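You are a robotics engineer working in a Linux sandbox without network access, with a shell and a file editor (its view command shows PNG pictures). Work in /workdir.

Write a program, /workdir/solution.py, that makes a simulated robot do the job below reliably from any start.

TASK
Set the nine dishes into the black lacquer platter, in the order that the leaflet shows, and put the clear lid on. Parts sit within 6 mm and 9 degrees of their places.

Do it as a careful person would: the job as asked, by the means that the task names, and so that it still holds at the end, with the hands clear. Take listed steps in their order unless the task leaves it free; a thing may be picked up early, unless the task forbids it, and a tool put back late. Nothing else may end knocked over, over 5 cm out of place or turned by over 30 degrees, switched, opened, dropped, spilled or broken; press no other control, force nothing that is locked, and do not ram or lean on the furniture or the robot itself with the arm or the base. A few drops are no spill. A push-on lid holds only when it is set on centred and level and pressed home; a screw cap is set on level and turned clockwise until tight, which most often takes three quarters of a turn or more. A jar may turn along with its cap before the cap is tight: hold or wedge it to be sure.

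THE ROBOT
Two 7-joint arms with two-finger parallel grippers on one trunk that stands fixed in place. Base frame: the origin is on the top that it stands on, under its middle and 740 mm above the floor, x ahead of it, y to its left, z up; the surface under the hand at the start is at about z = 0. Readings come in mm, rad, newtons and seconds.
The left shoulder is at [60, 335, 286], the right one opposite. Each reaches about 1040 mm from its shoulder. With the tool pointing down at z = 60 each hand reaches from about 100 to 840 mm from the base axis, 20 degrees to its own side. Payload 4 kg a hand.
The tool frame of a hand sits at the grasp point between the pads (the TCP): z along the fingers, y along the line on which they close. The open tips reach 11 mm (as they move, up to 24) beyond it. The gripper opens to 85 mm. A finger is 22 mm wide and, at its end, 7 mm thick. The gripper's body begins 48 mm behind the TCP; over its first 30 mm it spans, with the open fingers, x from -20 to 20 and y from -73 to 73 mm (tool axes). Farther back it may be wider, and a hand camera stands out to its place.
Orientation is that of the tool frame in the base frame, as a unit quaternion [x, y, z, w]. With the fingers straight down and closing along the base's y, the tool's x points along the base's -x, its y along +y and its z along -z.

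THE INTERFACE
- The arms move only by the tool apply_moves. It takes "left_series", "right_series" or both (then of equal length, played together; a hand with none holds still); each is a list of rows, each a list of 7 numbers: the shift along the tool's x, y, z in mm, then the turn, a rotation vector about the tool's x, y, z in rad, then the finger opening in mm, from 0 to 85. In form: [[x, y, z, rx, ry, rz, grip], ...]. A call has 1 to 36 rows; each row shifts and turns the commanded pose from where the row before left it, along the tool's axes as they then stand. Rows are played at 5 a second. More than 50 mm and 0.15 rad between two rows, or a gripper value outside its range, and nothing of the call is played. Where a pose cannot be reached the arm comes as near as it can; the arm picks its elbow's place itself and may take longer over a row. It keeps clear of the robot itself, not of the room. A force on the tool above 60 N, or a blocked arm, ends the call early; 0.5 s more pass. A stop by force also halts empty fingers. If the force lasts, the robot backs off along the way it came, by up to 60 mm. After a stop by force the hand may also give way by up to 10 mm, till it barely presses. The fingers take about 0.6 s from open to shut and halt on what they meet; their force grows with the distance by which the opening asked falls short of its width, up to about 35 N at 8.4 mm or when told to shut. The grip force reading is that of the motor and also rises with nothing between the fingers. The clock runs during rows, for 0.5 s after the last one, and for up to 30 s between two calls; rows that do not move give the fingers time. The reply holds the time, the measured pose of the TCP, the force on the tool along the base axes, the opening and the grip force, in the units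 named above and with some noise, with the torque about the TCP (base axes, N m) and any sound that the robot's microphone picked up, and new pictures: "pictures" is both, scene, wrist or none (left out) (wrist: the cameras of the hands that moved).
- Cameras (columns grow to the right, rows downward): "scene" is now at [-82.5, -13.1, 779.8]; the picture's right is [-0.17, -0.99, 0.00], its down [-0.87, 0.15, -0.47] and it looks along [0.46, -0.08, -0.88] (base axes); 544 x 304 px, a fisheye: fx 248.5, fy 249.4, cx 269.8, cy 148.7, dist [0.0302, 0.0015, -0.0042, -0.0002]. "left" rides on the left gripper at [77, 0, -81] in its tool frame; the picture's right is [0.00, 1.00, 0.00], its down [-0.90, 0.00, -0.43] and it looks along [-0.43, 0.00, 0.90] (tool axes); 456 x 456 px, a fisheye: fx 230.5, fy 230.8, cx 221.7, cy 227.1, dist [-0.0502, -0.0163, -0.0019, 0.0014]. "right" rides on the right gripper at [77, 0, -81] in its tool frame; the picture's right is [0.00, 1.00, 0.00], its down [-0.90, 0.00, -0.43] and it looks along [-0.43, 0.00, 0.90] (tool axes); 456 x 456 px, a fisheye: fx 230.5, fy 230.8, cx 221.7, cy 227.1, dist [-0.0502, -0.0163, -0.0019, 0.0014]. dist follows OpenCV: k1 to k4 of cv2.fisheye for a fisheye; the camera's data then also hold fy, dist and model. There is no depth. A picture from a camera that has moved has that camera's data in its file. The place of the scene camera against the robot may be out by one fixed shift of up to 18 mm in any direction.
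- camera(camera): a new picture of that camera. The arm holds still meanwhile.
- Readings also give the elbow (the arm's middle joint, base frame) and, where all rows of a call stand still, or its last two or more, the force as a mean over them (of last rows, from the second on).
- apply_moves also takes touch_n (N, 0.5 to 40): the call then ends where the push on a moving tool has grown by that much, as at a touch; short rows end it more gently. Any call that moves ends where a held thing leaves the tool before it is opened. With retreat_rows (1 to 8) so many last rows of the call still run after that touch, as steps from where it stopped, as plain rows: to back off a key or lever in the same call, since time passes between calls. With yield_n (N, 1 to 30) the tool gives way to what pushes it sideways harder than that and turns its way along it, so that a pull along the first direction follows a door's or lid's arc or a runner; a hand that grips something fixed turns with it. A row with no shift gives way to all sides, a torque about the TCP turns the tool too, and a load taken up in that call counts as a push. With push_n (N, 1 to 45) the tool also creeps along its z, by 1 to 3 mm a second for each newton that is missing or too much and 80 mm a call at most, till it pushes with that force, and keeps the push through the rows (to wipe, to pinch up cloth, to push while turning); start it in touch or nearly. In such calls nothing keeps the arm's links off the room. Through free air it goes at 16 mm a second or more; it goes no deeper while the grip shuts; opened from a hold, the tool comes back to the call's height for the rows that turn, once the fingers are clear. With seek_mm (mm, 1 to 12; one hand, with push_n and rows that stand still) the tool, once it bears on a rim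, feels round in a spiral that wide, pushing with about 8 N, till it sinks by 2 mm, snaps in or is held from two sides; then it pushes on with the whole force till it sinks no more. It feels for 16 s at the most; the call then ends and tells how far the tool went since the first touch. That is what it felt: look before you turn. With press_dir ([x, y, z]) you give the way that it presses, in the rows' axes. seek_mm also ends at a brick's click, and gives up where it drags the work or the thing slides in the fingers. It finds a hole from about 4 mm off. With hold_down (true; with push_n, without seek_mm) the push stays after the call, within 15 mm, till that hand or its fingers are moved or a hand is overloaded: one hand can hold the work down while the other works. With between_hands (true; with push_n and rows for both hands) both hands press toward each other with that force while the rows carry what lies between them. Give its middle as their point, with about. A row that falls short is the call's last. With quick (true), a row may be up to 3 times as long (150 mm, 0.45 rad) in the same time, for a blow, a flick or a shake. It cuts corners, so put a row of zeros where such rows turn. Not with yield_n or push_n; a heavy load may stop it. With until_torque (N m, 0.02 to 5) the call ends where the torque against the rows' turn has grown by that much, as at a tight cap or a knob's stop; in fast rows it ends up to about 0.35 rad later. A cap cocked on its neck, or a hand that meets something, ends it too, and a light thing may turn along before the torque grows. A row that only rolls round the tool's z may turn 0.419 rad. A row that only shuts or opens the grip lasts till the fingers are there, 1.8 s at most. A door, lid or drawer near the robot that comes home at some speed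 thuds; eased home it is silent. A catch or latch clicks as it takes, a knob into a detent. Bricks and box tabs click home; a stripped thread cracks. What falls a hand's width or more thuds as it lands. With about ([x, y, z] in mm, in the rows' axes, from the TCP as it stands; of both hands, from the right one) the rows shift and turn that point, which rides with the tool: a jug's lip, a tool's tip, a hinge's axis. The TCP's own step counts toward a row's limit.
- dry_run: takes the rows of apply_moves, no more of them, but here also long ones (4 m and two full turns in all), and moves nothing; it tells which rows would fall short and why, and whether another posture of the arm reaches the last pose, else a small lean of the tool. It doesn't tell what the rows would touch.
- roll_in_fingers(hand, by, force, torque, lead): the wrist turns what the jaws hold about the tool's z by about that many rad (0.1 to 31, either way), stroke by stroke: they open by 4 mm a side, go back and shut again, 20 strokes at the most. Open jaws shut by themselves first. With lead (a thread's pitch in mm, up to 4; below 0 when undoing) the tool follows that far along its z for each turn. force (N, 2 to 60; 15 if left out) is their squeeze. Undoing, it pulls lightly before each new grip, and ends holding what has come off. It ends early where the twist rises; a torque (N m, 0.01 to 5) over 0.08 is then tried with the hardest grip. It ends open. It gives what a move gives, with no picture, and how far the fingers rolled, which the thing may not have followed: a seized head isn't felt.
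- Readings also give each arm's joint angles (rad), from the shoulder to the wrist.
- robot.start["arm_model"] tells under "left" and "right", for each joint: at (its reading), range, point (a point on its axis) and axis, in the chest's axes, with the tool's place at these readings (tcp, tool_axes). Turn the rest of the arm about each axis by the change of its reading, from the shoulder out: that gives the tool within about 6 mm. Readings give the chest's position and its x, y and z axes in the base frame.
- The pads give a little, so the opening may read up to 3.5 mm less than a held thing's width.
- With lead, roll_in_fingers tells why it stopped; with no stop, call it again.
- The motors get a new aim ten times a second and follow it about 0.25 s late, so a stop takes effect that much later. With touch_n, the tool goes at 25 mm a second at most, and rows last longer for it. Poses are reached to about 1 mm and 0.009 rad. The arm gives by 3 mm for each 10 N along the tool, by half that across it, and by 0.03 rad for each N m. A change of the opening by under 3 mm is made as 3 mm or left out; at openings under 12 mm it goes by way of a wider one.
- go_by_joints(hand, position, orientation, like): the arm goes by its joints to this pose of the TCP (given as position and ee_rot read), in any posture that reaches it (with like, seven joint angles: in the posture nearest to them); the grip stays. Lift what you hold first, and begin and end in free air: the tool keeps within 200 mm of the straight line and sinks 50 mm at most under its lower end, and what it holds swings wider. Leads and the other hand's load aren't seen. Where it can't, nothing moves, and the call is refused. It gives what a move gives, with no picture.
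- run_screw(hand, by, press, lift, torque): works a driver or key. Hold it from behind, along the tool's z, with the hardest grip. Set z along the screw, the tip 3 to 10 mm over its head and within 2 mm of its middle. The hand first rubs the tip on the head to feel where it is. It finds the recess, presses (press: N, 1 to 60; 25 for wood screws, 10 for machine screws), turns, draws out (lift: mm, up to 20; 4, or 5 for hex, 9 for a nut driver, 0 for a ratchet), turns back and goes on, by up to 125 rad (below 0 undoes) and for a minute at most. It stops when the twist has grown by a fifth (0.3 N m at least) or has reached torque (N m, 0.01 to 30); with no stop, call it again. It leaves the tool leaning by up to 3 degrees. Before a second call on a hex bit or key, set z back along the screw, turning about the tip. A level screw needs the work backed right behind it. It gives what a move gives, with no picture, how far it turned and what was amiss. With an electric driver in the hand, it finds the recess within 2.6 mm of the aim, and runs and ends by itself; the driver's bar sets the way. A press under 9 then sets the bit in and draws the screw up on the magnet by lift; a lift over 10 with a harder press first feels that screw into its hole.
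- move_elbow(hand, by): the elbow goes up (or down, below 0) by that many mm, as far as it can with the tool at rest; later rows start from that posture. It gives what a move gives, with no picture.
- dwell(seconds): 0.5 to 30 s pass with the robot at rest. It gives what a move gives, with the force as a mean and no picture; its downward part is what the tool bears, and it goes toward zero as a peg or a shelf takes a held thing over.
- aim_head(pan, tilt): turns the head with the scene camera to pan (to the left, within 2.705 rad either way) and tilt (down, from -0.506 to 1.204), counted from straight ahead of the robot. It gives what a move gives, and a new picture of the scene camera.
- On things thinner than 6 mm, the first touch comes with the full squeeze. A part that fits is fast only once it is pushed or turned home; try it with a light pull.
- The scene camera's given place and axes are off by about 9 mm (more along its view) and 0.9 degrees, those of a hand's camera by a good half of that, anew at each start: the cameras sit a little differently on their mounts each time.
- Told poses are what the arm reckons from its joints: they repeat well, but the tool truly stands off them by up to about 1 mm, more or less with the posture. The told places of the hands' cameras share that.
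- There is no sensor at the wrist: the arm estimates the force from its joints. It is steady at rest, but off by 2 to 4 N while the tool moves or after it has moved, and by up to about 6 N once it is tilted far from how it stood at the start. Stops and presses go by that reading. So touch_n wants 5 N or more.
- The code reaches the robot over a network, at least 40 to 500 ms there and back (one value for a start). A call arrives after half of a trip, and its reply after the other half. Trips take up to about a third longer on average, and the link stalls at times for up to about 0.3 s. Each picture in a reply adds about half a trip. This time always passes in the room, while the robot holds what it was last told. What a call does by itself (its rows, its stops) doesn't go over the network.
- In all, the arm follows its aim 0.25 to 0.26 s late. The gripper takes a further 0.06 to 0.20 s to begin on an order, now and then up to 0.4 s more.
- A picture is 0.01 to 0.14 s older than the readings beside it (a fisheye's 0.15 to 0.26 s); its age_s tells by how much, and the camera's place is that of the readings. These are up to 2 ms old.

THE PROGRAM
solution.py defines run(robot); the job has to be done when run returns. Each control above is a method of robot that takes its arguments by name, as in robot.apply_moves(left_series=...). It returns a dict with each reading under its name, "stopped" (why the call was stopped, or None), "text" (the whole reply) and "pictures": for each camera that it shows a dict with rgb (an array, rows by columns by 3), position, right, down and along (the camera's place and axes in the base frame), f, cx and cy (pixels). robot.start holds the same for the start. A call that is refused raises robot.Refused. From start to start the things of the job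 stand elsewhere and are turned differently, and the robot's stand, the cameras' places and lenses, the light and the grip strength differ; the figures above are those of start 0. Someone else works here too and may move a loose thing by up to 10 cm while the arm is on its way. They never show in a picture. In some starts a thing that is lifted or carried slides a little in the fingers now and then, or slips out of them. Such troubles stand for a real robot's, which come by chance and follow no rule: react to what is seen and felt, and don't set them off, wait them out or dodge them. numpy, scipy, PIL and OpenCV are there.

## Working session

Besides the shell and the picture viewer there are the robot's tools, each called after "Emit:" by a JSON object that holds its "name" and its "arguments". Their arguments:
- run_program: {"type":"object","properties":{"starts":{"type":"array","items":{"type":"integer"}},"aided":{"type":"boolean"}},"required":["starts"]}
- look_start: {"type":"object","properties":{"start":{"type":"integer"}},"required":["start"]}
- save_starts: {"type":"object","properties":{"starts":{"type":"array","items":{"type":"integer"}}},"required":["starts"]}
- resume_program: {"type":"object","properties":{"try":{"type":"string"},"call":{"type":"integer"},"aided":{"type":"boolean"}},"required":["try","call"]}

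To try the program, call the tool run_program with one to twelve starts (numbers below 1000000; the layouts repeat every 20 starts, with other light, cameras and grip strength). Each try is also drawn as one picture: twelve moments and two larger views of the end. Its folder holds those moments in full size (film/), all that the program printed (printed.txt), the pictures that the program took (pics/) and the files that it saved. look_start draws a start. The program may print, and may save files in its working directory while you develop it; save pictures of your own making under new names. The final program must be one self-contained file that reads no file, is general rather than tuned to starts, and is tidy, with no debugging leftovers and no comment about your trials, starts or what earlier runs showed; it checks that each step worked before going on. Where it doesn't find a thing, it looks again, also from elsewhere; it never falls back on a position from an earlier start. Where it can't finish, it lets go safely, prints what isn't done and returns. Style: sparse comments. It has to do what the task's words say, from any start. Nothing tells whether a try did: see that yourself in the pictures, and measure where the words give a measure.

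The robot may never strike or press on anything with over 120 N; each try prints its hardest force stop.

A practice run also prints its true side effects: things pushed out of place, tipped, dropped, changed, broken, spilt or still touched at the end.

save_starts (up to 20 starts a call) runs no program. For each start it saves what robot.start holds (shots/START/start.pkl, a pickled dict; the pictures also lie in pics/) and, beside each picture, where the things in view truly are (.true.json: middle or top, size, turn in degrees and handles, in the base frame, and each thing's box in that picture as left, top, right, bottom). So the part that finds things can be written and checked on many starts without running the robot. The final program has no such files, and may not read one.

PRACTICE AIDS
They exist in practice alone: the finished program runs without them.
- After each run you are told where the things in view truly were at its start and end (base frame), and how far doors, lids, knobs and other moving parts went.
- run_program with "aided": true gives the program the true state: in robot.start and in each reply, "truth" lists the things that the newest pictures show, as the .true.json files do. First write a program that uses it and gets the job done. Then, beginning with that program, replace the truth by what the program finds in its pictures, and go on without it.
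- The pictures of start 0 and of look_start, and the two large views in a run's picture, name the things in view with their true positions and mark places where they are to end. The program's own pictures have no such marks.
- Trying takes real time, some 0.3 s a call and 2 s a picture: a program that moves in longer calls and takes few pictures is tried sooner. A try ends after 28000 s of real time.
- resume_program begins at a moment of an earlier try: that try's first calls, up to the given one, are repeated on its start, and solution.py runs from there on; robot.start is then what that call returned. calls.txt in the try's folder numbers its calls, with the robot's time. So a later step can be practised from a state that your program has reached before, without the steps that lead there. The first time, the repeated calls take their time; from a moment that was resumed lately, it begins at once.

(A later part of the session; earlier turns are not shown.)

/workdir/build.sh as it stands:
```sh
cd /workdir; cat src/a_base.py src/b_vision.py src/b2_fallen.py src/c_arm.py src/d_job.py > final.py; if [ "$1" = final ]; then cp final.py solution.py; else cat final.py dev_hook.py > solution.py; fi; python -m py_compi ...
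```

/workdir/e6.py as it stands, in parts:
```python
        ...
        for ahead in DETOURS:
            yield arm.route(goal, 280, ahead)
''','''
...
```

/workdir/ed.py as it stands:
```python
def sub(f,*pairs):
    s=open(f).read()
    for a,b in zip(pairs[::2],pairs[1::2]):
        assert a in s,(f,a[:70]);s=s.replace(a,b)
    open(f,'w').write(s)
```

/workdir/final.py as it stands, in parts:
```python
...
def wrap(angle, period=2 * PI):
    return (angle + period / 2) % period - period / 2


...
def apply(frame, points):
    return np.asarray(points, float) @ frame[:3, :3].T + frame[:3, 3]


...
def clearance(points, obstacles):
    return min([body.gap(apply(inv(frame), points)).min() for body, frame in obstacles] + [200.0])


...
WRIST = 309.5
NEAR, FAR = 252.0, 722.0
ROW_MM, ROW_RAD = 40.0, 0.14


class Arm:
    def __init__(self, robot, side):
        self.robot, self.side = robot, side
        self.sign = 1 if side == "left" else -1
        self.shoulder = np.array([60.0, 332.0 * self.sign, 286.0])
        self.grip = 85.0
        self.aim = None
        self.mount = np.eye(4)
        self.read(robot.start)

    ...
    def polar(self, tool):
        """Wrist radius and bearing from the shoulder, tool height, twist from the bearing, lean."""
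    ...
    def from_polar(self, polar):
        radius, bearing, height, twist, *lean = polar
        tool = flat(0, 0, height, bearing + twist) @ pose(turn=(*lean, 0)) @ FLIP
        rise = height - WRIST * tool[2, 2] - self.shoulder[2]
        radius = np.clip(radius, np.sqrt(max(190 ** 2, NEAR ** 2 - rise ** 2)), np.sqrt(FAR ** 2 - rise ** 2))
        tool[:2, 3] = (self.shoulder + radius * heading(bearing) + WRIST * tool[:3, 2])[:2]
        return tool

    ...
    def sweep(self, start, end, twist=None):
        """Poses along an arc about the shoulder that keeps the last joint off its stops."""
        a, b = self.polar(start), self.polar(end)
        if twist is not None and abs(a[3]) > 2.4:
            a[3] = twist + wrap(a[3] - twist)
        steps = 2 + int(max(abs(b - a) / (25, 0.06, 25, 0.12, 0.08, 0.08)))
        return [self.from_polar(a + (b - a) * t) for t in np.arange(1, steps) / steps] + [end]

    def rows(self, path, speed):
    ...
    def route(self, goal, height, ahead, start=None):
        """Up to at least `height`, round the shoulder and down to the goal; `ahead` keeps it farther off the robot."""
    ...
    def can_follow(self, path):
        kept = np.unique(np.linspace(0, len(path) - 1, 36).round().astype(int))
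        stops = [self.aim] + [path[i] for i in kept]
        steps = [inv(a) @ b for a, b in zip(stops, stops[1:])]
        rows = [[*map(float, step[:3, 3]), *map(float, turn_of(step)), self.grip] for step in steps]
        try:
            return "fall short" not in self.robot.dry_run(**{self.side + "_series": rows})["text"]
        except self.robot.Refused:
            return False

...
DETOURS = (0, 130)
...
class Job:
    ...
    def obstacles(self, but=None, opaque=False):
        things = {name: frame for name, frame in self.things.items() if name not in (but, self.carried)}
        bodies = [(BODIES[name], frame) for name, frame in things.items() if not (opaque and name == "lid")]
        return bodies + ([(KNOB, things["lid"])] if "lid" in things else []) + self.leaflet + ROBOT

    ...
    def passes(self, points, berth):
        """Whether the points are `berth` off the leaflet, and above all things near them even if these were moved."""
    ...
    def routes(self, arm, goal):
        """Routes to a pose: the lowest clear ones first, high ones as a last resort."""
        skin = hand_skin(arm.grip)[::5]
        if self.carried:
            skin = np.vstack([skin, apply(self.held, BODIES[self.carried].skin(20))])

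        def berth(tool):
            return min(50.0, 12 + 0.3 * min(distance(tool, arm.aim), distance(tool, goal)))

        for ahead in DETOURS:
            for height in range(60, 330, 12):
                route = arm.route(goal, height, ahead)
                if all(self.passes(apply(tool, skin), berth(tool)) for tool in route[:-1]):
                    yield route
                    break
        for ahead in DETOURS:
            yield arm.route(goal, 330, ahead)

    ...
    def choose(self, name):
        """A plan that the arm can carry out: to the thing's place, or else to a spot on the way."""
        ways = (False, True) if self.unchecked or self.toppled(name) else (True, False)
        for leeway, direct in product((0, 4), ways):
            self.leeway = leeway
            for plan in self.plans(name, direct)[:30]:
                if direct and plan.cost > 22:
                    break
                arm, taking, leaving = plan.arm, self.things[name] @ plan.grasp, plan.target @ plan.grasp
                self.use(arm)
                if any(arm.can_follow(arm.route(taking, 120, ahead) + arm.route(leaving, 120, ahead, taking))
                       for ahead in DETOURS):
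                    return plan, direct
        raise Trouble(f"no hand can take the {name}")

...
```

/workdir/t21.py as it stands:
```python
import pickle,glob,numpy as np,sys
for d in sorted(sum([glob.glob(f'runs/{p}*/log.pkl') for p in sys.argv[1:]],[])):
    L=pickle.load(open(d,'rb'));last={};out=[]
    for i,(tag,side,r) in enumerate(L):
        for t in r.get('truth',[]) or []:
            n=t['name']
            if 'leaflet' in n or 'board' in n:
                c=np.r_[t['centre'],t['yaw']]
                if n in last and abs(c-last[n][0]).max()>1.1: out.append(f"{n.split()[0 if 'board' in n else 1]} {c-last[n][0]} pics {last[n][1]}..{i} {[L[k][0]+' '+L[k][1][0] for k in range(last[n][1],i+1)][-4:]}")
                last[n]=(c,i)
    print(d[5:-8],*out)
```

```bash
cd /workdir; ls runs | tail -8; for d in runs/025*; do echo $d; grep -n -E "dry|PRINT|choose" $d/debug.txt | cut -c1-220 | head -40; done
```

```text
023_start107
023_start108
023_start109
024_start108
025_start104
025_start108
025_start48
025_start7
runs/025_start104
57: 182.0 choose carrot left direct=True w56 cost 1.8 lean 0.00 take [291.27, -0.38, 49.78, -1.25, -0.0, 0.0] leave [401.79, -0.83, 49.5, -0.85, 0.0, 0.0] (0.4s)
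106: 234.0 choose cucumber right direct=True w56 cost 12.2 lean 0.40 take [269.61, -0.33, 46.71, 0.57, 0.18, 0.35] leave [538.2, 0.87, 48.39, -0.19, 0.0, 0.4] (0.0s)
156: 306.9 choose egg white right direct=True w56 cost 9.7 lean 0.12 take [708.51, 1.31, 49.57, 1.21, 0.0, -0.12] leave [399.2, 0.91, 49.4, 2.12, -0.0, -0.12] (0.2s)
205: 359.8 choose beef right direct=True w56 cost 2.5 lean 0.00 take [692.57, 0.96, 50.06, -1.26, -0.0, -0.0] leave [380.96, 1.12, 49.5, 1.13, -0.0, 0.0] (0.4s)
254: 414.4 choose pickled radish left direct=True w56 cost 5.5 lean 0.00 take [540.58, -1.19, 49.64, 0.94, -0.0, 0.0] leave [318.84, -1.06, 49.5, -0.62, 0.0, 0.0] (0.5s)
303: 473.9 choose egg yolk right direct=True w56 cost 3.9 lean 0.00 take [594.96, 1.29, 50.11, -1.56, 0.0, 0.0] leave [459.57, 1.17, 49.5, -0.49, 0.0, -0.0] (0.4s)
352: 534.1 choose mushroom left direct=True w56 cost 4.5 lean 0.00 take [414.82, 0.27, 49.58, 0.37, -0.0, -0.0] leave [318.44, -0.8, 49.5, -2.44, -0.0, 0.0] (0.2s)
401: 590.2 choose red cabbage left direct=True w56 cost 3.4 lean 0.00 take [293.56, 0.1, 49.67, 2.18, 0.0, -0.0] leave [361.34, -0.77, 49.5, -0.13, 0.0, 0.0] (0.3s)
410: 596.9 PRINT Trying again: the red cabbage has moved
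432: 604.8 choose red cabbage left direct=True w56 cost 2.8 lean 0.00 take [348.44, 0.22, 49.69, 2.06, 0.0, 0.0] leave [361.34, -0.77, 49.5, -0.13, 0.0, 0.0] (0.2s)
475: 676.5 choose pancake left direct=True w58 cost 4.3 lean 0.00 take [606.64, -1.27, 65.02, 0.35, 0.0, 0.0] leave [358.84, -0.93, 65.02, 0.04, 0.0, 0.0] (2.1s)
514: 745.0 choose lid right direct=True w26 cost 0.8 lean 0.00 take [390.15, -0.11, 81.76, 0.21, 0.05, 0.03] leave [434.2, 1.06, 94.3, -0.37, 0.0, -0.0] (1.8s)
550: 798.5 PRINT The platter is filled and its lid is on.
runs/025_start108
57: 178.4 choose carrot left direct=True w56 cost 2.6 lean 0.00 take [292.22, -0.23, 49.65, 0.33, -0.0, -0.0] leave [431.21, -0.83, 49.5, 2.14, -0.0, 0.0] (0.4s)
124: 307.6 choose cucumber left direct=True w56 cost 15.3 lean 0.25 take [711.5, -1.4, 41.47, -0.54, 0.0, -0.25] leave [458.78, -0.77, 49.06, -1.85, 0.0, -0.25] (0.1s)
125: 307.6    dry dict_keys(['left_series']) (row 35: the arm would meet the other arm; short by 22.0 mm and 0.035 rad; another posture
126: 307.6    dry dict_keys(['left_series']) (row 35: the arm would meet the other arm; short by 22.0 mm and 0.0 rad; another posture o
127: 307.6 PRINT Trying again: the left hand has no way there
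149: 328.8 choose cucumber left direct=True w56 cost 21.3 lean 0.25 take [695.89, -1.44, 39.79, -0.52, 0.1, -0.25] leave [458.78, -0.77, 49.06, -1.85, 0.0, -0.25] (0.1s)
150: 328.8    dry dict_keys(['left_series']) (row 35: the arm would meet the other arm; short by 35.0 mm and 0.052 rad; another posture
151: 328.8    dry dict_keys(['left_series']) (row 35: the arm would meet the other arm; short by 34.0 mm and 0.0 rad; another posture o
152: 328.8 PRINT Trying again: the left hand has no way there
174: 350.2    dry dict_keys(['left_series']) (row 27: the arm would meet the other arm; short by 6.0 mm and 0.0 rad; another posture of
175: 350.2 choose cucumber left direct=True w56 cost 20.7 lean 0.25 take [694.08, -1.43, 39.58, 2.62, -0.1, 0.25] leave [459.35, -0.76, 49.06, 1.28, -0.0, 0.25] (0.1s)
176: 350.2    dry dict_keys(['left_series']) (row 35: the arm would meet the other arm; short by 19.0 mm and 0.0 rad; no clear posture 
177: 350.2    dry dict_keys(['left_series']) (row 35: the arm would meet the other arm; short by 21.0 mm and 0.0 rad; another posture o
178: 350.2    dry dict_keys(['left_series']) (row 35: the arm would meet the other arm; short by 17.0 mm and 0.0 rad; no clear posture 
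179: 350.2    dry dict_keys(['left_series']) (row 35: the arm would meet the other arm; short by 18.0 mm and 0.0 rad; another posture o
180: 350.2 PRINT Trying again: the left hand has no way there
202: 366.7 choose cucumber right direct=False w56 cost 19.3 lean 0.62 take [277.91, -1.56, 37.18, -0.35, 0.1, 0.63] leave [568.13, 1.14, 38.39, 1.52, 0.0, 0.62] (2.6s)
243: 416.8 choose cucumber right direct=True w56 cost 2.2 lean 0.00 take [588.17, 0.83, 42.02, -1.31, 0.0, 0.0] leave [402.68, 0.86, 49.5, -0.34, -0.0, -0.0] (0.5s)
292: 467.8 choose egg white left direct=True w56 cost 11.6 lean 0.40 take [276.45, 0.41, 39.97, -0.23, 0.0, 0.4] leave [344.53, -1.29, 48.39, -2.11, 0.0, 0.4] (0.0s)
341: 516.0 choose beef left direct=True w56 cost 2.4 lean 0.00 take [519.02, -0.09, 46.91, -1.23, -0.2, 0.03] leave [381.13, -1.07, 49.5, 0.03, 0.0, -0.0] (0.3s)
390: 587.4 choose pickled radish left direct=True w56 cost 4.4 lean 0.00 take [518.58, -1.4, 41.88, -1.74, -0.0, 0.0] leave [340.13, -1.02, 49.5, -0.81, 0.0, -0.0] (0.4s)
439: 649.5    dry dict_keys(['right_series']) (row 31: the arm would meet the other arm; short by 7.0 mm and 0.0 rad; another posture of
440: 649.5    dry dict_keys(['right_series']) (row 29: the arm would meet the other arm; short by 5.0 mm and 0.0 rad; another posture of
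441: 649.5 choose egg yolk right direct=True w56 cost 13.8 lean 0.12 take [539.05, 1.51, 40.86, -1.0, -0.0, -0.12] leave [426.23, 1.15, 49.4, -0.62, -0.0, -0.12] (0.4s)
491: 714.8 choose mushroom left direct=True w56 cost 5.4 lean 0.00 take [413.45, 0.12, 49.55, -0.26, 0.0, 0.0] leave [355.96, -0.78, 49.5, -2.61, 0.0, 0.0] (0.3s)
540: 768.5 choose red cabbage left direct=True w56 cost 2.5 lean 0.00 take [297.25, 0.1, 49.35, -1.68, 0.0, 0.0] leave [396.96, -0.77, 49.5, -0.27, 0.0, -0.0] (0.4s)
583: 814.4 choose pancake left direct=True w58 cost 2.0 lean 0.00 take [650.59, -1.27, 65.11, 0.23, 0.0, 0.0] leave [385.58, -0.92, 65.02, -0.12, 0.0, -0.0] (2.2s)
621: 876.5 choose lid right direct=True w26 cost 0.8 lean 0.00 take [361.96, 0.14, 84.53, -0.16, -0.0, -0.0] leave [428.45, 0.99, 94.3, 0.33, -0.0, 0.0] (2.7s)
648: 919.2 PRINT The platter is filled and its lid is on.
runs/025_start48
57: 209.1 choose carrot left direct=True w56 cost 2.6 lean 0.00 take [293.71, -0.23, 49.65, 0.32, -0.0, 0.0] leave [432.47, -0.83, 49.5, 2.14, 0.0, 0.0] (0.4s)
106: 281.8 choose cucumber left direct=True w56 cost 11.4 lean 0.40 take [692.97, -1.24, 39.81, -0.74, 0.0, -0.4] leave [475.33, -0.67, 48.39, -1.95, -0.0, -0.4] (0.1s)
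155: 348.1 choose egg white left direct=True w56 cost 11.6 lean 0.40 take [278.01, 0.41, 40.49, -0.23, -0.0, 0.4] leave [344.23, -1.29, 48.39, -2.12, 0.0, 0.4] (0.0s)
204: 409.8 choose beef left direct=True w56 cost 2.3 lean 0.00 take [523.92, -0.09, 46.76, -1.24, -0.21, 0.04] leave [381.55, -1.07, 49.5, 0.02, -0.0, 0.0] (0.3s)
254: 504.6 choose pickled radish left direct=True w56 cost 4.2 lean 0.00 take [518.63, -1.4, 41.46, -1.73, -0.0, 0.0] leave [340.92, -1.02, 49.5, -0.81, -0.0, -0.0] (0.4s)
303: 579.1    dry dict_keys(['right_series']) (row 30: the arm would meet the robot's body; short by 20.0 mm and 0.0 rad; another postur
304: 579.1    dry dict_keys(['right_series']) (row 28: the arm would meet the robot's body; short by 12.0 mm and 0.0 rad; another postur
305: 579.1    dry dict_keys(['right_series']) (row 30: the arm would meet the robot's body; short by 8.0 mm and 0.017 rad; another postu
306: 579.1    dry dict_keys(['right_series']) (row 28: the arm would meet the robot's body; short by 11.0 mm and 0.0 rad; another postur
307: 579.1    dry dict_keys(['right_series']) (row 30: the arm would meet the robot's body; short by 18.0 mm and 0.0 rad; another postur
308: 579.1    dry dict_keys(['right_series']) (row 28: the arm would meet the robot's body; short by 12.0 mm and 0.0 rad; another postur
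309: 579.1    dry dict_keys(['right_series']) (row 30: the arm would meet the robot's body; short by 22.0 mm and 0.017 rad; another post
310: 579.1    dry dict_keys(['right_series']) (row 28: the arm would meet the robot's body; short by 11.0 mm and 0.0 rad; another postur
311: 579.1    dry dict_keys(['right_series']) (row 30: the arm would meet the robot's body; short by 20.0 mm and 0.017 rad; another post
312: 579.1    dry dict_keys(['right_series']) (row 28: the arm would meet the robot's body; short by 13.0 mm and 0.0 rad; another postur
313: 579.1    dry dict_keys(['right_series']) (row 30: the arm would meet the robot's body; short by 16.0 mm and 0.0 rad; another postur
314: 579.1    dry dict_keys(['right_series']) (row 28: the arm would meet the robot's body; short by 11.0 mm and 0.0 rad; another postur
315: 579.1    dry dict_keys(['right_series']) (row 30: the arm would meet the robot's body; short by 21.0 mm and 0.017 rad; another post
316: 579.1    dry dict_keys(['right_series']) (row 28: the arm would meet the robot's body; short by 12.0 mm and 0.0 rad; another postur
317: 579.1    dry dict_keys(['right_series']) (row 30: the arm would meet the robot's body; short by 21.0 mm and 0.0 rad; another postur
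318: 579.1    dry dict_keys(['right_series']) (row 28: the arm would meet the robot's body; short by 9.0 mm and 0.0 rad; another posture
319: 579.1    dry dict_keys(['right_series']) (row 30: the arm would meet the robot's body; short by 7.0 mm and 0.017 rad; another postu
320: 579.1    dry dict_keys(['right_series']) (row 28: the arm would meet the robot's body; short by 11.0 mm and 0.0 rad; another postur
321: 579.1    dry dict_keys(['right_series']) (row 29: the arm would meet the robot's body; short by 4.0 mm and 0.0 rad; another posture
322: 579.1    dry dict_keys(['right_series']) (row 28: the arm would meet the robot's body; short by 5.0 mm and 0.0 rad; another posture
323: 579.1    dry dict_keys(['right_series']) (row 30: the arm would meet the robot's body; short by 20.0 mm and 0.017 rad; another post
324: 579.1    dry dict_keys(['right_series']) (row 28: the arm would meet the robot's body; short by 10.0 mm and 0.0 rad; another postur
325: 579.1    dry dict_keys(['right_series']) (row 30: the arm would meet the robot's body; short by 18.0 mm and 0.017 rad; another post
326: 579.1    dry dict_keys(['right_series']) (row 28: the arm would meet the robot's body; short by 11.0 mm and 0.0 rad; another postur
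327: 579.1    dry dict_keys(['right_series']) (row 30: the arm would meet the robot's body; short by 7.0 mm and 0.0 rad; another posture
328: 579.1    dry dict_keys(['right_series']) (row 31: the arm would meet the robot's body; short by 13.0 mm and 0.0 rad; another postur
329: 579.1    dry dict_keys(['right_series']) (row 30: the arm would meet the robot's body; short by 8.0 mm and 0.017 rad; another postu
330: 579.1    dry dict_keys(['right_series']) (row 31: the arm would meet the robot's body; short by 11.0 mm and 0.0 rad; another postur
331: 579.1    dry dict_keys(['right_series']) (row 29: the arm would meet the robot's body; short by 8.0 mm and 0.035 rad; another postu
332: 579.1    dry dict_keys(['right_series']) (row 27: the arm would meet the robot's body; short by 13.0 mm and 0.0 rad; another postur
333: 579.1    dry dict_keys(['right_series']) (row 31: the arm would meet the robot's body; short by 22.0 mm and 0.017 rad; another post
334: 579.1    dry dict_keys(['right_series']) (row 31: the arm would meet the robot's body; short by 11.0 mm and 0.0 rad; another postur
335: 579.1    dry dict_keys(['right_series']) (row 31: the arm would meet the robot's body; short by 18.0 mm and 0.0 rad; another postur
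336: 579.1    dry dict_keys(['right_series']) (row 30: the arm would meet the robot's body; short by 11.0 mm and 0.0 rad; another postur
337: 579.1    dry dict_keys(['right_series']) (row 29: the arm would meet the robot's body; short by 7.0 mm and 0.017 rad; another postu
runs/025_start7
57: 197.8 choose carrot left direct=True w56 cost 1.8 lean 0.00 take [324.62, -0.38, 49.53, -1.13, -0.0, -0.0] leave [473.55, -0.94, 49.5, -0.56, -0.0, -0.0] (0.4s)
107: 270.5 choose cucumber left direct=True w56 cost 9.8 lean 0.25 take [701.83, -1.3, 49.56, -0.47, 0.0, -0.25] leave [482.67, -0.85, 49.06, -1.43, -0.0, -0.25] (0.1s)
156: 341.9    dry dict_keys(['right_series']) (row 23: the arm would meet the other arm; short by 27.0 mm and 0.07 rad; another posture 
157: 341.9    dry dict_keys(['right_series']) (row 21: the arm would meet the other arm; short by 30.0 mm and 0.017 rad; another posture
158: 341.9 choose egg white right direct=True w56 cost 16.1 lean 0.25 take [579.6, 1.34, 40.76, 1.8, 0.0, -0.25] leave [259.32, 0.98, 49.06, -0.92, -0.0, -0.25] (0.2s)
159: 341.9    dry dict_keys(['right_series']) (row 35: the arm would meet the other arm; short by 4.0 mm and 0.017 rad; another posture 
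160: 341.9    dry dict_keys(['right_series']) (row 36: the arm would meet the other arm; short by 94.0 mm and 0.0 rad; another posture o
161: 341.9    dry dict_keys(['right_series']) (row 36: the arm would meet the other arm; short by 237.0 mm and 0.0 rad; another posture 
162: 341.9    dry dict_keys(['right_series']) (row 36: the arm would meet the other arm; short by 236.0 mm and 0.0 rad; another posture 
163: 341.9 PRINT Trying again: the right hand has no way there
185: 379.5 choose egg white right direct=True w56 cost 19.1 lean 0.12 take [571.6, 1.41, 41.01, -1.41, -0.0, 0.12] leave [286.33, 0.87, 49.4, 2.34, 0.0, 0.12] (0.2s)
186: 379.5    dry dict_keys(['right_series']) (row 36: the arm would meet the other arm; short by 216.0 mm and 0.0 rad; another posture 
187: 379.5    dry dict_keys(['right_series']) (row 36: the arm would meet the other arm; short by 216.0 mm and 0.0 rad; another posture 
188: 379.5 PRINT Trying again: the right hand has no way there
211: 421.1    dry dict_keys(['right_series']) (row 23: the arm would meet the other arm; short by 22.0 mm and 0.07 rad; another posture 
212: 421.1    dry dict_keys(['right_series']) (row 21: the arm would meet the other arm; short by 25.0 mm and 0.017 rad; another posture
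213: 421.1 choose egg white right direct=True w56 cost 21.1 lean 0.25 take [579.6, 1.33, 40.5, 1.8, 0.0, -0.25] leave [259.32, 0.98, 49.06, -0.92, -0.0, -0.25] (0.2s)
262: 480.3 choose beef right direct=True w56 cost 1.9 lean 0.00 take [641.76, 0.9, 49.75, -0.18, 0.0, -0.0] leave [300.29, 0.91, 49.5, 1.51, 0.0, -0.0] (0.4s)
311: 541.3 choose pickled radish left direct=True w56 cost 5.0 lean 0.00 take [538.37, -1.39, 48.55, -0.57, 0.23, 0.05] leave [419.27, -1.17, 49.5, -0.34, -0.0, -0.0] (0.3s)
360: 606.2 choose egg yolk right direct=True w56 cost 10.1 lean 0.25 take [635.77, 1.35, 44.73, -1.58, 0.13, 0.04] leave [444.71, 1.02, 49.06, -0.17, 0.0, 0.25] (0.2s)
409: 675.5 choose mushroom left direct=True w56 cost 2.5 lean 0.00 take [380.8, 0.06, 50.05, -1.01, 0.0, 0.0] leave [393.3, -0.97, 49.5, 1.04, -0.0, 0.0] (0.2s)
458: 729.6 choose red cabbage left direct=True w56 cost 3.0 lean 0.00 take [295.0, -0.0, 49.79, -1.52, -0.0, -0.0] leave [428.37, -0.92, 49.5, 0.2, -0.0, 0.0] (0.4s)
501: 801.3 choose pancake left direct=True w58 cost 4.5 lean 0.00 take [688.54, -1.29, 65.22, 1.09, -0.0, 0.0] leave [444.24, -1.05, 65.02, 0.33, -0.0, 0.0] (1.7s)
539: 874.6 choose lid right direct=True w26 cost 0.7 lean 0.00 take [339.8, -0.08, 84.4, -0.12, -0.0, -0.0] leave [358.28, 0.9, 94.3, -0.05, 0.0, 0.0] (2.0s)
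566: 922.0 PRINT The platter is filled and its lid is on.
```

```bash
cd /workdir; cat ed.py; cp src/c_arm.py /tmp/c_arm_before.py; cp src/d_job.py /tmp/d_job_before.py
python - <<'E'
from ed import sub
sub('src/c_arm.py','''        """Poses along an arc about the shoulder that keeps the last joint off its stops."""
        a, b = self.polar(start), self.polar(end)
        if twist is not None and abs(a[3]) > 2.4:
            a[3] = twist + wrap(a[3] - twist)
        steps = 2 + int(max(abs(b - a) / (25, 0.06, 25, 0.12, 0.08, 0.08)))
        return [self.from_polar(a + (b - a) * t) for t in np.arange(1, steps) / steps] + [end]
''','''        """Poses along an arc about the shoulder, flattened in front, that keeps the last joint off its stops."""
        a, b = self.polar(start), self.polar(end)
        if twist is not None and abs(a[3]) > 2.4:
            a[3] = twist + wrap(a[3] - twist)
        steps = 2 + int(max(abs(b - a) / (25, 0.06, 25, 0.12, 0.08, 0.08)))
        share = np.arange(1, steps) / steps
        arc = a + np.outer(share, b - a)
        front = np.maximum(BULGE, np.interp(share, (0, 1), [at[0] * np.cos(at[1]) for at in (a, b)]))
        arc[:, 0] = np.minimum(arc[:, 0], front / np.maximum(np.cos(arc[:, 1]), 0.1))
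        return [*map(self.from_polar, arc), end]
''')
sub('src/c_arm.py','''NEAR, FAR = 252.0, 722.0
''','''NEAR, FAR = 252.0, 722.0
BULGE = 340.0
''')
sub('src/d_job.py','''            yield arm.route(goal, 330, ahead)''','''            yield arm.route(goal, 280, ahead)''')
E
sh build.sh; awk 'length>120' final.py; cat t11.py | head -30; python t22.py 2>&1 | tail -12
```

```text
def sub(f,*pairs):
    s=open(f).read()
    for a,b in zip(pairs[::2],pairs[1::2]):
        assert a in s,(f,a[:70]);s=s.replace(a,b)
    open(f,'w').write(s)
# offline check of the overview stage
from dv import *
import glob
for f in ('c_arm','d_job'): exec(compile(open(f'/workdir/src/{f}.py').read(),f,'exec'))
class FR: start=pickle.load(open('shots/0/start.pkl','rb'))
def runs(pat): return [d.split('/')[1] for p in pat for d in sorted(glob.glob(f'runs/{p}*/log.pkl'))]
def setup(d):
    V=loadrun(d);T={}
    for v in V[:18]: T={**v.truth,**T}
    return V,T
if __name__=='__main__':
  for d in runs(sys.argv[1:]):
    V,T=setup(d);j=Job(FR);j.overview=[v for v in V[:8] if v.tag.startswith('take_o')];j.things['platter']=tframe(T['platter']);t=time.time()
    S=[(*s,i) for i,v in enumerate(j.overview) for s in find_dishes(v)]
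    near=lambda s:[n for n in FOODS if n in T and distance(s[2],tframe(T[n]))<25]
    fp=[(round(s[0],2),s[1][:5],*s[2][:2,3].round().astype(int).tolist()) for s in S if not near(s)]
    sure={n:[round(s[0],2) for s in S if n in near(s)] for n in FOODS}
    wrong=[(near(s),s[1]) for s in S if near(s) and s[1] not in near(s)]
    j.read_overview()
    bad=[(n,perr(j.things[n],T[n])[[0,1,3]].round().tolist() if n in j.things else None) for n in [*FOODS,'lid'] if n in T and (n not in j.things or abs(perr(j.things[n],T[n])[[0,1,3]]).max()>12)]
    print(d,'bad',bad,'weak',{n:s for n,s in sure.items() if sum(x-.45 for x in s)<.5},'FP',fp,'wrong',wrong,round(time.time()-t))
to 44 zmax 300 xmax 439 clear 131.8 at 33 [426.22 -56.05 158.57] pt [469.01 -52.04 143.6 ] tool [ 11.  -40.5  17.6]
to 39 zmax 300 xmax 439 clear 131.9 at 28 [427.96   5.02 161.14] pt [470.51  10.85 146.12] tool [ 11.  -40.5  17.6]
to 44 zmax 300 xmax 439 clear 194.0 at 29 [435.34  87.28 286.19] pt [475.16 103.13 270.87] tool [ 11.  -40.5  17.6]
to 38 zmax 300 xmax 439 clear 194.0 at 24 [436.2  115.51 286.47] pt [475.29 133.   271.1 ] tool [ 11.  -40.5  17.6]
from 12 zmax 132 xmax 329 clear 166.9 at 11 [328.5 -93.7  94.5] pt [371.48 -86.91  53.76] tool [-42.51 -28.    31.01]
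from 14 zmax 132 xmax 354 clear 166.9 at 13 [328.5 -93.7  94.5] pt [371.48 -86.91  53.76] tool [-42.51 -28.    31.01]
from 12 zmax 280 xmax 329 clear 166.9 at 11 [328.5 -93.7  94.5] pt [371.48 -86.91  53.76] tool [-42.51 -28.    31.01]
from 12 zmax 280 xmax 341 clear 166.9 at 11 [328.5 -93.7  94.5] pt [371.48 -86.91  53.76] tool [-42.51 -28.    31.01]
```

Emit:
{"name": "run_program", "arguments": {"starts": [108,7,48], "aided": true}}

```text
start 108: the program ran to its end; ended at 827 s after 452 calls; force stops 0; side effects: none; picture: runs/026_start108/film.png
truly, at the start (base frame, mm): lacquer platter middle [293.0, 26.0, 12.0], turned -15.0 degrees; carrot dish middle [343.0, 266.0, 25.0], turned -174.0 degrees; cucumber dish middle [236.0, -438.0, 17.0], turned -114.0 degrees; egg white dish middle [188.0, 419.0, 17.0], turned 10.0 degrees; beef dish middle [510.0, 277.0, 23.0], turned 103.0 degrees; pickled radish dish middle [148.0, -178.0, 17.0], turned 1.0 degrees; egg yolk dish middle [124.0, 224.0, 17.0], turned 29.0 degrees; mushroom dish middle [472.0, 383.0, 25.0], turned 172.0 degrees; red cabbage dish middle [356.0, 360.0, 25.0], turned -91.0 degrees; pancake dish middle [255.0, -289.0, 32.0], turned 76.0 degrees; platter lid middle [418.0, -282.0, 43.0], turned -91.0 degrees; second platter board middle [375.0, -281.0, 4.0], turned -91.0 degrees; first platter board middle [355.0, 300.0, 4.0], turned -91.0 degrees; platter leaflet middle [635.0, 10.0, 133.0], turned -90.0 degrees
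truly, at the end (base frame, mm): lacquer platter middle [294.0, 26.0, 12.0], turned -15.0 degrees; carrot dish middle [350.0, 10.0, 25.0], turned -105.0 degrees; cucumber dish middle [323.0, -25.0, 25.0], turned -150.0 degrees; egg white dish middle [279.0, -30.0, 25.0], turned 165.0 degrees; beef dish middle [243.0, -4.0, 25.0], turned 120.0 degrees; pickled radish dish middle [237.0, 40.0, 25.0], turned 75.0 degrees; egg yolk dish middle [264.0, 77.0, 25.0], turned 30.0 degrees; mushroom dish middle [309.0, 83.0, 25.0], turned -15.0 degrees; red cabbage dish middle [345.0, 54.0, 25.0], turned -60.0 degrees; pancake dish middle [294.0, 25.0, 32.0], turned 75.0 degrees; platter lid middle [293.0, 26.0, 52.0], turned -15.0 degrees
Trying again: the egg yolk has moved
The platter is filled and its lid is on.
clock 827.1 pics 72

start 7: the program ran to its end; ended at 995 s after 446 calls; force stops 0; side effects: none; picture: runs/026_start7/film.png
truly, at the start (base frame, mm): lacquer platter middle [282.0, -51.0, 12.0], turned -176.0 degrees; carrot dish middle [362.0, 213.0, 25.0], turned -87.0 degrees; cucumber dish middle [232.0, -421.0, 25.0], turned -101.0 degrees; egg white dish middle [114.0, 232.0, 17.0], turned 0.0 degrees; beef dish middle [459.0, 167.0, 25.0], turned 41.0 degrees; pickled radish dish middle [230.0, -215.0, 24.0], turned 68.0 degrees; egg yolk dish middle [195.0, 334.0, 21.0], turned -14.0 degrees; mushroom dish middle [439.0, 357.0, 25.0], turned -54.0 degrees; red cabbage dish middle [355.0, 333.0, 25.0], turned -87.0 degrees; pancake dish middle [250.0, -330.0, 32.0], turned -101.0 degrees; platter lid middle [398.0, -360.0, 43.0], turned -101.0 degrees; platter leaflet middle [635.0, -40.0, 133.0], turned -90.0 degrees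; first platter board middle [359.0, 273.0, 4.0], turned -87.0 degrees; second platter board middle [356.0, -351.0, 4.0], turned -101.0 degrees
truly, at the end (base frame, mm): lacquer platter middle [283.0, -52.0, 12.0], turned -176.0 degrees; carrot dish middle [342.0, -49.0, 25.0], turned -86.0 degrees; cucumber dish middle [328.0, -91.0, 25.0], turned -131.0 degrees; egg white dish middle [287.0, -111.0, 25.0], turned -176.0 degrees; beef dish middle [246.0, -97.0, 25.0], turned 138.0 degrees; pickled radish dish middle [225.0, -57.0, 25.0], turned 93.0 degrees; egg yolk dish middle [240.0, -13.0, 25.0], turned 49.0 degrees; mushroom dish middle [280.0, 7.0, 25.0], turned 4.0 degrees; red cabbage dish middle [322.0, -8.0, 25.0], turned -41.0 degrees; pancake dish middle [284.0, -53.0, 32.0], turned -131.0 degrees; platter lid middle [283.0, -51.0, 52.0], turned -41.0 degrees; second platter board middle [356.0, -351.0, 4.0], turned -101.0 degrees
Trying again: the right hand has no way there
Trying another spot: the right hand has no way there
Trying another spot: the right hand has no way there
Trying another spot: the right hand has no way there
Trying another spot: the right hand has no way there
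Trying again: the right hand has no way there
The platter is filled and its lid is on.
clock 994.4 pics 74

start 48: the program ran to its end; ended at 1005 s after 455 calls; force stops 0; side effects: none; picture: runs/026_start48/film.png
truly, at the start (base frame, mm): lacquer platter middle [293.0, 26.0, 12.0], turned -15.0 degrees; carrot dish middle [343.0, 266.0, 25.0], turned -174.0 degrees; cucumber dish middle [236.0, -438.0, 17.0], turned -114.0 degrees; egg white dish middle [188.0, 419.0, 17.0], turned 10.0 degrees; beef dish middle [510.0, 277.0, 23.0], turned 103.0 degrees; pickled radish dish middle [148.0, -178.0, 17.0], turned 1.0 degrees; egg yolk dish middle [124.0, 224.0, 17.0], turned 29.0 degrees; mushroom dish middle [472.0, 383.0, 25.0], turned 172.0 degrees; red cabbage dish middle [356.0, 360.0, 25.0], turned -91.0 degrees; pancake dish middle [255.0, -289.0, 32.0], turned 76.0 degrees; platter lid middle [418.0, -282.0, 43.0], turned -91.0 degrees; platter leaflet middle [635.0, 10.0, 133.0], turned -90.0 degrees; second platter board middle [375.0, -281.0, 4.0], turned -91.0 degrees; first platter board middle [355.0, 300.0, 4.0], turned -91.0 degrees
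truly, at the end (base frame, mm): lacquer platter middle [293.0, 26.0, 12.0], turned -15.0 degrees; carrot dish middle [350.0, 9.0, 25.0], turned -105.0 degrees; cucumber dish middle [323.0, -26.0, 25.0], turned -150.0 degrees; egg white dish middle [279.0, -30.0, 25.0], turned 165.0 degrees; beef dish middle [243.0, -4.0, 25.0], turned 120.0 degrees; pickled radish dish middle [236.0, 41.0, 25.0], turned 75.0 degrees; egg yolk dish middle [264.0, 77.0, 25.0], turned 30.0 degrees; mushroom dish middle [308.0, 83.0, 25.0], turned -15.0 degrees; red cabbage dish middle [345.0, 54.0, 25.0], turned -60.0 degrees; pancake dish middle [294.0, 26.0, 32.0], turned 120.0 degrees; platter lid middle [294.0, 27.0, 52.0], turned -15.0 degrees
The platter is filled and its lid is on.
clock 1004.2 pics 73
```

```bash
cd /workdir; n=$(grep -n "choose egg white" runs/026_start7/debug.txt | head -1 | cut -d: -f1); sed -n "$((n-3)),$((n+90))p" runs/026_start7/debug.txt | grep -v "  fit " | cut -c1-210 | head -80; python t21.py 026 | cut -c1-200
```

```text
 333.5 locate egg white [113.6 232.1   0.5] yaw 89.5 tilt 0.0 ERR [-0.4  0.1  0.5] -0.5 tilt 0 (2.7s)
 346.1    dry dict_keys(['right_series']) (row 23: the arm would meet the other arm; short by 25.0 mm and 0.07 rad; another posture 
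 346.1    dry dict_keys(['right_series']) (row 21: the arm would meet the other arm; short by 29.0 mm and 0.017 rad; another posture
 346.1 choose egg white right direct=True w56 cost 16.1 lean 0.25 take [579.52, 1.33, 41.04, 1.8, 0.0, -0.25] leave [259.07, 0.98, 49.06, -0.92, -0.0, -0.25] (0.3s)
 359.8    pic 30 # 148 right pick egg white [0.894, 1.084, -0.958, 1.295, 0.627, 1.127, 1.328]
 363.3    # 149 right 8 {'touch_n': 9} [122.5, 232.6, 43.0] F [1.3, 1.5, 1.2] w 66.0 0.1  
 366.5 pick egg white w 56.0 [114.6 233.2   1.6] yaw 89.7 tilt 0.0 ERR [ -0.4   0.2 -12.4] -0.3 tilt 0 (0.7s)
 366.5    dry dict_keys(['right_series']) (row 1: the arm would meet the other arm; short by 4.0 mm and 0.0 rad; another posture of 
 366.5    dry dict_keys(['right_series']) (row 1: the arm would meet the other arm; short by 4.0 mm and 0.0 rad; another posture of 
 366.5    dry dict_keys(['right_series']) (row 1: the arm would meet the other arm; short by 188.0 mm and 0.0 rad; another posture o
 366.5    dry dict_keys(['right_series']) (row 1: the arm would meet the other arm; short by 188.0 mm and 0.0 rad; another posture o
 366.5 PRINT Trying again: the right hand has no way there
 366.5    dry dict_keys(['right_series']) (row 1: the arm would meet the other arm; short by 4.0 mm and 0.0 rad; another posture of 
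 366.5    dry dict_keys(['right_series']) (row 1: the arm would meet the other arm; short by 188.0 mm and 0.0 rad; another posture o
 366.5    dry dict_keys(['right_series']) (row 1: the arm would meet the other arm; short by 188.0 mm and 0.0 rad; another posture o
 366.5 PRINT Trying another spot: the right hand has no way there
 366.5    dry dict_keys(['right_series']) (row 1: the arm would meet the other arm; short by 4.0 mm and 0.0 rad; another posture of 
 366.5    dry dict_keys(['right_series']) (row 1: the arm would meet the other arm; short by 188.0 mm and 0.0 rad; another posture o
 366.5    dry dict_keys(['right_series']) (row 1: the arm would meet the other arm; short by 188.0 mm and 0.0 rad; another posture o
 366.5 PRINT Trying another spot: the right hand has no way there
 366.5    dry dict_keys(['right_series']) (row 1: the arm would meet the other arm; short by 4.0 mm and 0.0 rad; another posture of 
 366.5    dry dict_keys(['right_series']) (row 1: the arm would meet the other arm; short by 4.0 mm and 0.0 rad; another posture of 
 366.5    dry dict_keys(['right_series']) (row 1: the arm would meet the other arm; short by 188.0 mm and 0.0 rad; another posture o
 366.5    dry dict_keys(['right_series']) (row 1: the arm would meet the other arm; short by 188.0 mm and 0.0 rad; another posture o
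 366.5 PRINT Trying another spot: the right hand has no way there
 366.5    dry dict_keys(['right_series']) (row 1: the arm would meet the other arm; short by 4.0 mm and 0.0 rad; another posture of 
 366.5    dry dict_keys(['right_series']) (row 1: the arm would meet the other arm; short by 4.0 mm and 0.0 rad; another posture of 
 366.5    dry dict_keys(['right_series']) (row 1: the arm would meet the other arm; short by 188.0 mm and 0.0 rad; another posture o
 366.5    dry dict_keys(['right_series']) (row 1: the arm would meet the other arm; short by 188.0 mm and 0.0 rad; another posture o
 366.5 PRINT Trying another spot: the right hand has no way there
 381.1    # 170 right 9 {'touch_n': 7} [122.7, 233.1, 43.1] F [1.9, 1.5, 1.7] w 56.0 35.8 stopped in row 7 (right hand): TOUCH 
 381.1   let go at [-354.8 -145.5   -6. ] yaw 175.7 tilt 0.1
 407.7    pic 31 # 179 left locate egg white [0.653, 0.033, -0.639, 2.485, 0.038, 0.635, -2.679]
 415.2    pic 32 # 182 left locate egg white [0.387, 0.293, -0.749, 2.494, 0.449, 0.466, -1.25]
 415.2 locate egg white [113.8 232.5   0.1] yaw 89.4 tilt 0.0 ERR [-0.2 -0.5  0.1] -0.6 tilt 0 (2.7s)
 427.8 choose egg white right direct=True w56 cost 19.1 lean 0.12 take [572.01, 1.4, 41.02, -1.41, -0.0, 0.12] leave [286.13, 0.87, 49.4, 2.34, 0.0, 0.12] (0.3s)
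 427.8    dry dict_keys(['right_series']) (row 35: the arm would meet the other arm; short by 7.0 mm and 0.0 rad; another posture of
 427.8    dry dict_keys(['right_series']) (row 35: the arm would meet the other arm; short by 8.0 mm and 0.0 rad; another posture of
 427.8 PRINT Trying again: the right hand has no way there
 445.5    pic 33 # 194 left locate egg white [0.295, 0.065, -1.03, 2.482, 0.089, 0.628, -2.716]
 452.9    pic 34 # 197 left locate egg white [0.099, 0.466, -1.185, 2.48, 0.785, 0.625, -1.653]
 452.9 locate egg white [113.8 232.3   0.4] yaw 89.5 tilt 0.0 ERR [-0.2 -0.7  0.4] -0.5 tilt 0 (2.4s)
 471.0 unwind left [-2.232, 0.62, -1.724, 1.782, 0.614, 1.485, -0.737] [-1.162, 0.079, -0.003, 1.801, 0.0, 1.264, 0.007] (np.float64(0.5963445360028139), np.float64(0.0020584540687818777)) ['clock: 471.0']
 471.0    dry dict_keys(['right_series']) (row 23: the arm would meet the other arm; short by 21.0 mm and 0.052 rad; another posture
 471.0    dry dict_keys(['right_series']) (row 21: the arm would meet the other arm; short by 25.0 mm and 0.017 rad; another posture
 471.0 choose egg white right direct=True w56 cost 21.1 lean 0.25 take [579.7, 1.33, 40.94, 1.8, 0.0, -0.25] leave [259.07, 0.98, 49.06, -0.92, -0.0, -0.25] (0.3s)
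 484.2    pic 35 # 208 right pick egg white [0.913, 1.07, -0.918, 1.295, 0.586, 1.112, 1.353]
026_start108
026_start48
026_start7
```

```bash
cd /workdir; grep -n -A6 "^def clearance\|^def distance\|^ROBOT" src/b_vision.py | head -40
python - <<'E'
from ed import sub
sub('src/c_arm.py','''        kept = np.unique(np.linspace(0, len(path) - 1, 36).round().astype(int))
        stops = [self.aim] + [path[i] for i in kept]
''','''        stops = thinned([self.aim, *path], 37)
''','''class Arm:
''','''def thinned(path, most):
    """A path cut down to so many poses, with its corners kept."""
    path = np.array(path)
    while len(path) > most:
        points = (path[:, :3] * (70, 70, 70, 1)).reshape(-1, 12)
        steps, leaps = (np.linalg.norm(points[k:] - points[:-k], axis=1) for k in (1, 2))
        path = np.delete(path, 1 + np.argmin(steps[1:] + steps[:-1] - 0.9 * leaps), axis=0)
    return path


class Arm:
''')
sub('src/d_job.py','''        """Routes to a pose: the lowest clear ones first, high ones as a last resort."""
''','''        """Routes to a pose: the lowest clear ones, then one that climbs and sinks aslant, then high ones."""
''','''        for ahead in DETOURS:
            for height in range(60, 330, 12):
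                route = arm.route(goal, height, ahead)
                if all(self.passes(apply(tool, skin), berth(tool)) for tool in route[:-1]):
                    yield route
                    break
''','''        def corner(low, top, beyond):
            swept = [apply(low, skin) + share * (beyond - low)[:3, 3] for share in np.linspace(0.05, 1, 16)]
            return [] if clearance(np.vstack(swept), self.obstacles()) > 6 else [top]

        for ahead in DETOURS:
            for height in range(60, 330, 12):
                route = arm.route(goal, height, ahead)
                if all(self.passes(apply(tool, skin), berth(tool)) for tool in route[:-1]):
                    yield route
                    if ahead:
                        yield [*corner(arm.aim, *route[:2]), *route[1:-2], *corner(goal, route[-2], route[-3]), goal]
                    break
''','''        for leeway, direct in product((0, 4), ways):
            self.leeway = leeway
''','''        for (leeway, height), direct in product(((0, 120), (4, 85)), ways):
            self.leeway = leeway
''','''arm.route(taking, 120, ahead) + arm.route(leaving, 120, ahead, taking))''','''arm.route(taking, height, ahead) + arm.route(leaving, height, ahead, taking))''')
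E
sh build.sh; awk 'length>120' final.py; python t22.py 2>&1 | tail -12 | cut -c1-110
```

```text
59:ROBOT = [(octagon(30, 800), pose((-10, 0, 0), (0, -0.1, 0))), (octagon(45, 30), flat(0, 0, 0)),
60-         (box(-80, 70, -27, 27, 90, 112), flat(0, 0, 0)), *((octagon(52, 400), flat(60, y, 0)) for y in (330, -330))]
61-
62-# The leaflet's order: clockwise from the far side, then the middle.
63-FOODS = {"carrot": (198, 132, 74), "cucumber": (132, 165, 103), "egg white": (209, 206, 202),
64-         "beef": (120, 88, 74), "pickled radish": (202, 151, 174), "egg yolk": (207, 192, 98),
65-         "mushroom": (66, 65, 65), "red cabbage": (124, 89, 154), "pancake": (212, 206, 195)}
--
91:def clearance(points, obstacles):
92-    return min([body.gap(apply(inv(frame), points)).min() for body, frame in obstacles] + [200.0])
93-
94-
95-# ---------------------------------------------------------------- pictures
96-
97-def redness(rgb):
--
335:def distance(a, b):
336-    """Between two poses, seen from above."""
337-    return np.linalg.norm(a[:2, 3] - b[:2, 3])
338-
339-
340-def distinct(sightings, spacing):
341-    """The best of sightings (quality, name, pose) that stand apart."""
to 44 zmax 300 xmax 439 clear 131.8 at 33 [426.22 -56.05 158.57] pt [469.01 -52.04 143.6 ] tool [ 11.  -40.5  
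to 39 zmax 300 xmax 439 clear 131.9 at 28 [427.96   5.02 161.14] pt [470.51  10.85 146.12] tool [ 11.  -40.5  
to 37 zmax 300 xmax 439 clear 131.9 at 27 [427.96   5.02 161.14] pt [470.51  10.85 146.12] tool [ 11.  -40.5  
to 44 zmax 300 xmax 439 clear 194.0 at 29 [435.34  87.28 286.19] pt [475.16 103.13 270.87] tool [ 11.  -40.5  
to 38 zmax 300 xmax 439 clear 194.0 at 24 [436.2  115.51 286.47] pt [475.29 133.   271.1 ] tool [ 11.  -40.5  
from 12 zmax 132 xmax 329 clear 166.9 at 11 [328.5 -93.7  94.5] pt [371.48 -86.91  53.76] tool [-42.51 -28.   
from 14 zmax 132 xmax 354 clear 166.9 at 13 [328.5 -93.7  94.5] pt [371.48 -86.91  53.76] tool [-42.51 -28.   
from 13 zmax 132 xmax 354 clear 166.9 at 12 [328.5 -93.7  94.5] pt [371.48 -86.91  53.76] tool [-42.51 -28.   
from 12 zmax 280 xmax 329 clear 166.9 at 11 [328.5 -93.7  94.5] pt [371.48 -86.91  53.76] tool [-42.51 -28.   
from 12 zmax 280 xmax 341 clear 166.9 at 11 [328.5 -93.7  94.5] pt [371.48 -86.91  53.76] tool [-42.51 -28.   
```

Emit:
{"name": "run_program", "arguments": {"starts": [7,27,108], "aided": true}}

```text
start 7: the program ran to its end; ended at 979 s after 427 calls; force stops 0; side effects: none; picture: runs/027_start7/film.png
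truly, at the start (base frame, mm): lacquer platter middle [282.0, -51.0, 12.0], turned -176.0 degrees; carrot dish middle [362.0, 213.0, 25.0], turned -87.0 degrees; cucumber dish middle [232.0, -421.0, 25.0], turned -101.0 degrees; egg white dish middle [114.0, 232.0, 17.0], turned 0.0 degrees; beef dish middle [459.0, 167.0, 25.0], turned 41.0 degrees; pickled radish dish middle [230.0, -215.0, 24.0], turned 68.0 degrees; egg yolk dish middle [195.0, 334.0, 21.0], turned -14.0 degrees; mushroom dish middle [439.0, 357.0, 25.0], turned -54.0 degrees; red cabbage dish middle [355.0, 333.0, 25.0], turned -87.0 degrees; pancake dish middle [250.0, -330.0, 32.0], turned -101.0 degrees; platter lid middle [398.0, -360.0, 43.0], turned -101.0 degrees; platter leaflet middle [635.0, -40.0, 133.0], turned -90.0 degrees; first platter board middle [359.0, 273.0, 4.0], turned -87.0 degrees; second platter board middle [356.0, -351.0, 4.0], turned -101.0 degrees
truly, at the end (base frame, mm): lacquer platter middle [283.0, -52.0, 12.0], turned -176.0 degrees; carrot dish middle [341.0, -48.0, 25.0], turned -86.0 degrees; cucumber dish middle [328.0, -90.0, 25.0], turned -131.0 degrees; egg white dish middle [288.0, -110.0, 25.0], turned -176.0 degrees; beef dish middle [245.0, -97.0, 25.0], turned 139.0 degrees; pickled radish dish middle [225.0, -57.0, 25.0], turned 94.0 degrees; egg yolk dish middle [240.0, -14.0, 25.0], turned 50.0 degrees; mushroom dish middle [279.0, 7.0, 25.0], turned 5.0 degrees; red cabbage dish middle [322.0, -8.0, 25.0], turned -40.0 degrees; pancake dish middle [284.0, -52.0, 32.0], turned -131.0 degrees; platter lid middle [283.0, -51.0, 52.0], turned -41.0 degrees; second platter board middle [356.0, -351.0, 4.0], turned -101.0 degrees
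Trying again: the right hand has no way there
The platter is filled and its lid is on.
clock 978.1 pics 79

start 27: the program ran to its end; ended at 838 s after 415 calls; force stops 0; side effects: none; picture: runs/027_start27/film.png
truly, at the start (base frame, mm): lacquer platter middle [282.0, -51.0, 12.0], turned -176.0 degrees; carrot dish middle [362.0, 213.0, 25.0], turned -87.0 degrees; cucumber dish middle [232.0, -421.0, 25.0], turned -101.0 degrees; egg white dish middle [114.0, 232.0, 17.0], turned 0.0 degrees; beef dish middle [459.0, 167.0, 25.0], turned 41.0 degrees; pickled radish dish middle [230.0, -215.0, 24.0], turned 68.0 degrees; egg yolk dish middle [195.0, 334.0, 21.0], turned -14.0 degrees; mushroom dish middle [439.0, 357.0, 25.0], turned -54.0 degrees; red cabbage dish middle [355.0, 333.0, 25.0], turned -87.0 degrees; pancake dish middle [250.0, -330.0, 32.0], turned -101.0 degrees; platter lid middle [398.0, -360.0, 43.0], turned -101.0 degrees; first platter board middle [359.0, 273.0, 4.0], turned -87.0 degrees; platter leaflet middle [635.0, -40.0, 133.0], turned -90.0 degrees; second platter board middle [356.0, -351.0, 4.0], turned -101.0 degrees
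truly, at the end (base frame, mm): lacquer platter middle [283.0, -51.0, 12.0], turned -176.0 degrees; carrot dish middle [341.0, -48.0, 25.0], turned -86.0 degrees; cucumber dish middle [328.0, -89.0, 25.0], turned -131.0 degrees; egg white dish middle [286.0, -110.0, 25.0], turned -176.0 degrees; beef dish middle [244.0, -96.0, 25.0], turned 139.0 degrees; pickled radish dish middle [224.0, -56.0, 25.0], turned 94.0 degrees; egg yolk dish middle [241.0, -13.0, 25.0], turned 49.0 degrees; mushroom dish middle [279.0, 8.0, 25.0], turned 4.0 degrees; red cabbage dish middle [322.0, -8.0, 25.0], turned -41.0 degrees; pancake dish middle [283.0, -51.0, 32.0], turned -86.0 degrees; platter lid middle [283.0, -50.0, 52.0], turned -41.0 degrees; second platter board middle [356.0, -351.0, 4.0], turned -101.0 degrees
The platter is filled and its lid is on.
clock 838.0 pics 77

start 108: the program ran to its end; ended at 802 s after 455 calls; force stops 0; side effects: none; picture: runs/027_start108/film.png
truly, at the start (base frame, mm): lacquer platter middle [293.0, 26.0, 12.0], turned -15.0 degrees; carrot dish middle [343.0, 266.0, 25.0], turned -174.0 degrees; cucumber dish middle [236.0, -438.0, 17.0], turned -114.0 degrees; egg white dish middle [188.0, 419.0, 17.0], turned 10.0 degrees; beef dish middle [510.0, 277.0, 23.0], turned 103.0 degrees; pickled radish dish middle [148.0, -178.0, 17.0], turned 1.0 degrees; egg yolk dish middle [124.0, 224.0, 17.0], turned 29.0 degrees; mushroom dish middle [472.0, 383.0, 25.0], turned 172.0 degrees; red cabbage dish middle [356.0, 360.0, 25.0], turned -91.0 degrees; pancake dish middle [255.0, -289.0, 32.0], turned 76.0 degrees; platter lid middle [418.0, -282.0, 43.0], turned -91.0 degrees; second platter board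 middle [375.0, -281.0, 4.0], turned -91.0 degrees; first platter board middle [355.0, 300.0, 4.0], turned -91.0 degrees; platter leaflet middle [635.0, 10.0, 133.0], turned -90.0 degrees
truly, at the end (base frame, mm): lacquer platter middle [295.0, 26.0, 12.0], turned -15.0 degrees; carrot dish middle [351.0, 10.0, 25.0], turned -105.0 degrees; cucumber dish middle [323.0, -26.0, 25.0], turned -150.0 degrees; egg white dish middle [279.0, -31.0, 25.0], turned 165.0 degrees; beef dish middle [244.0, -4.0, 25.0], turned 120.0 degrees; pickled radish dish middle [237.0, 40.0, 25.0], turned 75.0 degrees; egg yolk dish middle [266.0, 77.0, 25.0], turned 30.0 degrees; mushroom dish middle [310.0, 83.0, 25.0], turned -15.0 degrees; red cabbage dish middle [346.0, 55.0, 25.0], turned -60.0 degrees; pancake dish middle [294.0, 24.0, 32.0], turned 75.0 degrees; platter lid middle [295.0, 26.0, 52.0], turned -15.0 degrees
The platter is filled and its lid is on.
clock 801.6 pics 73
```

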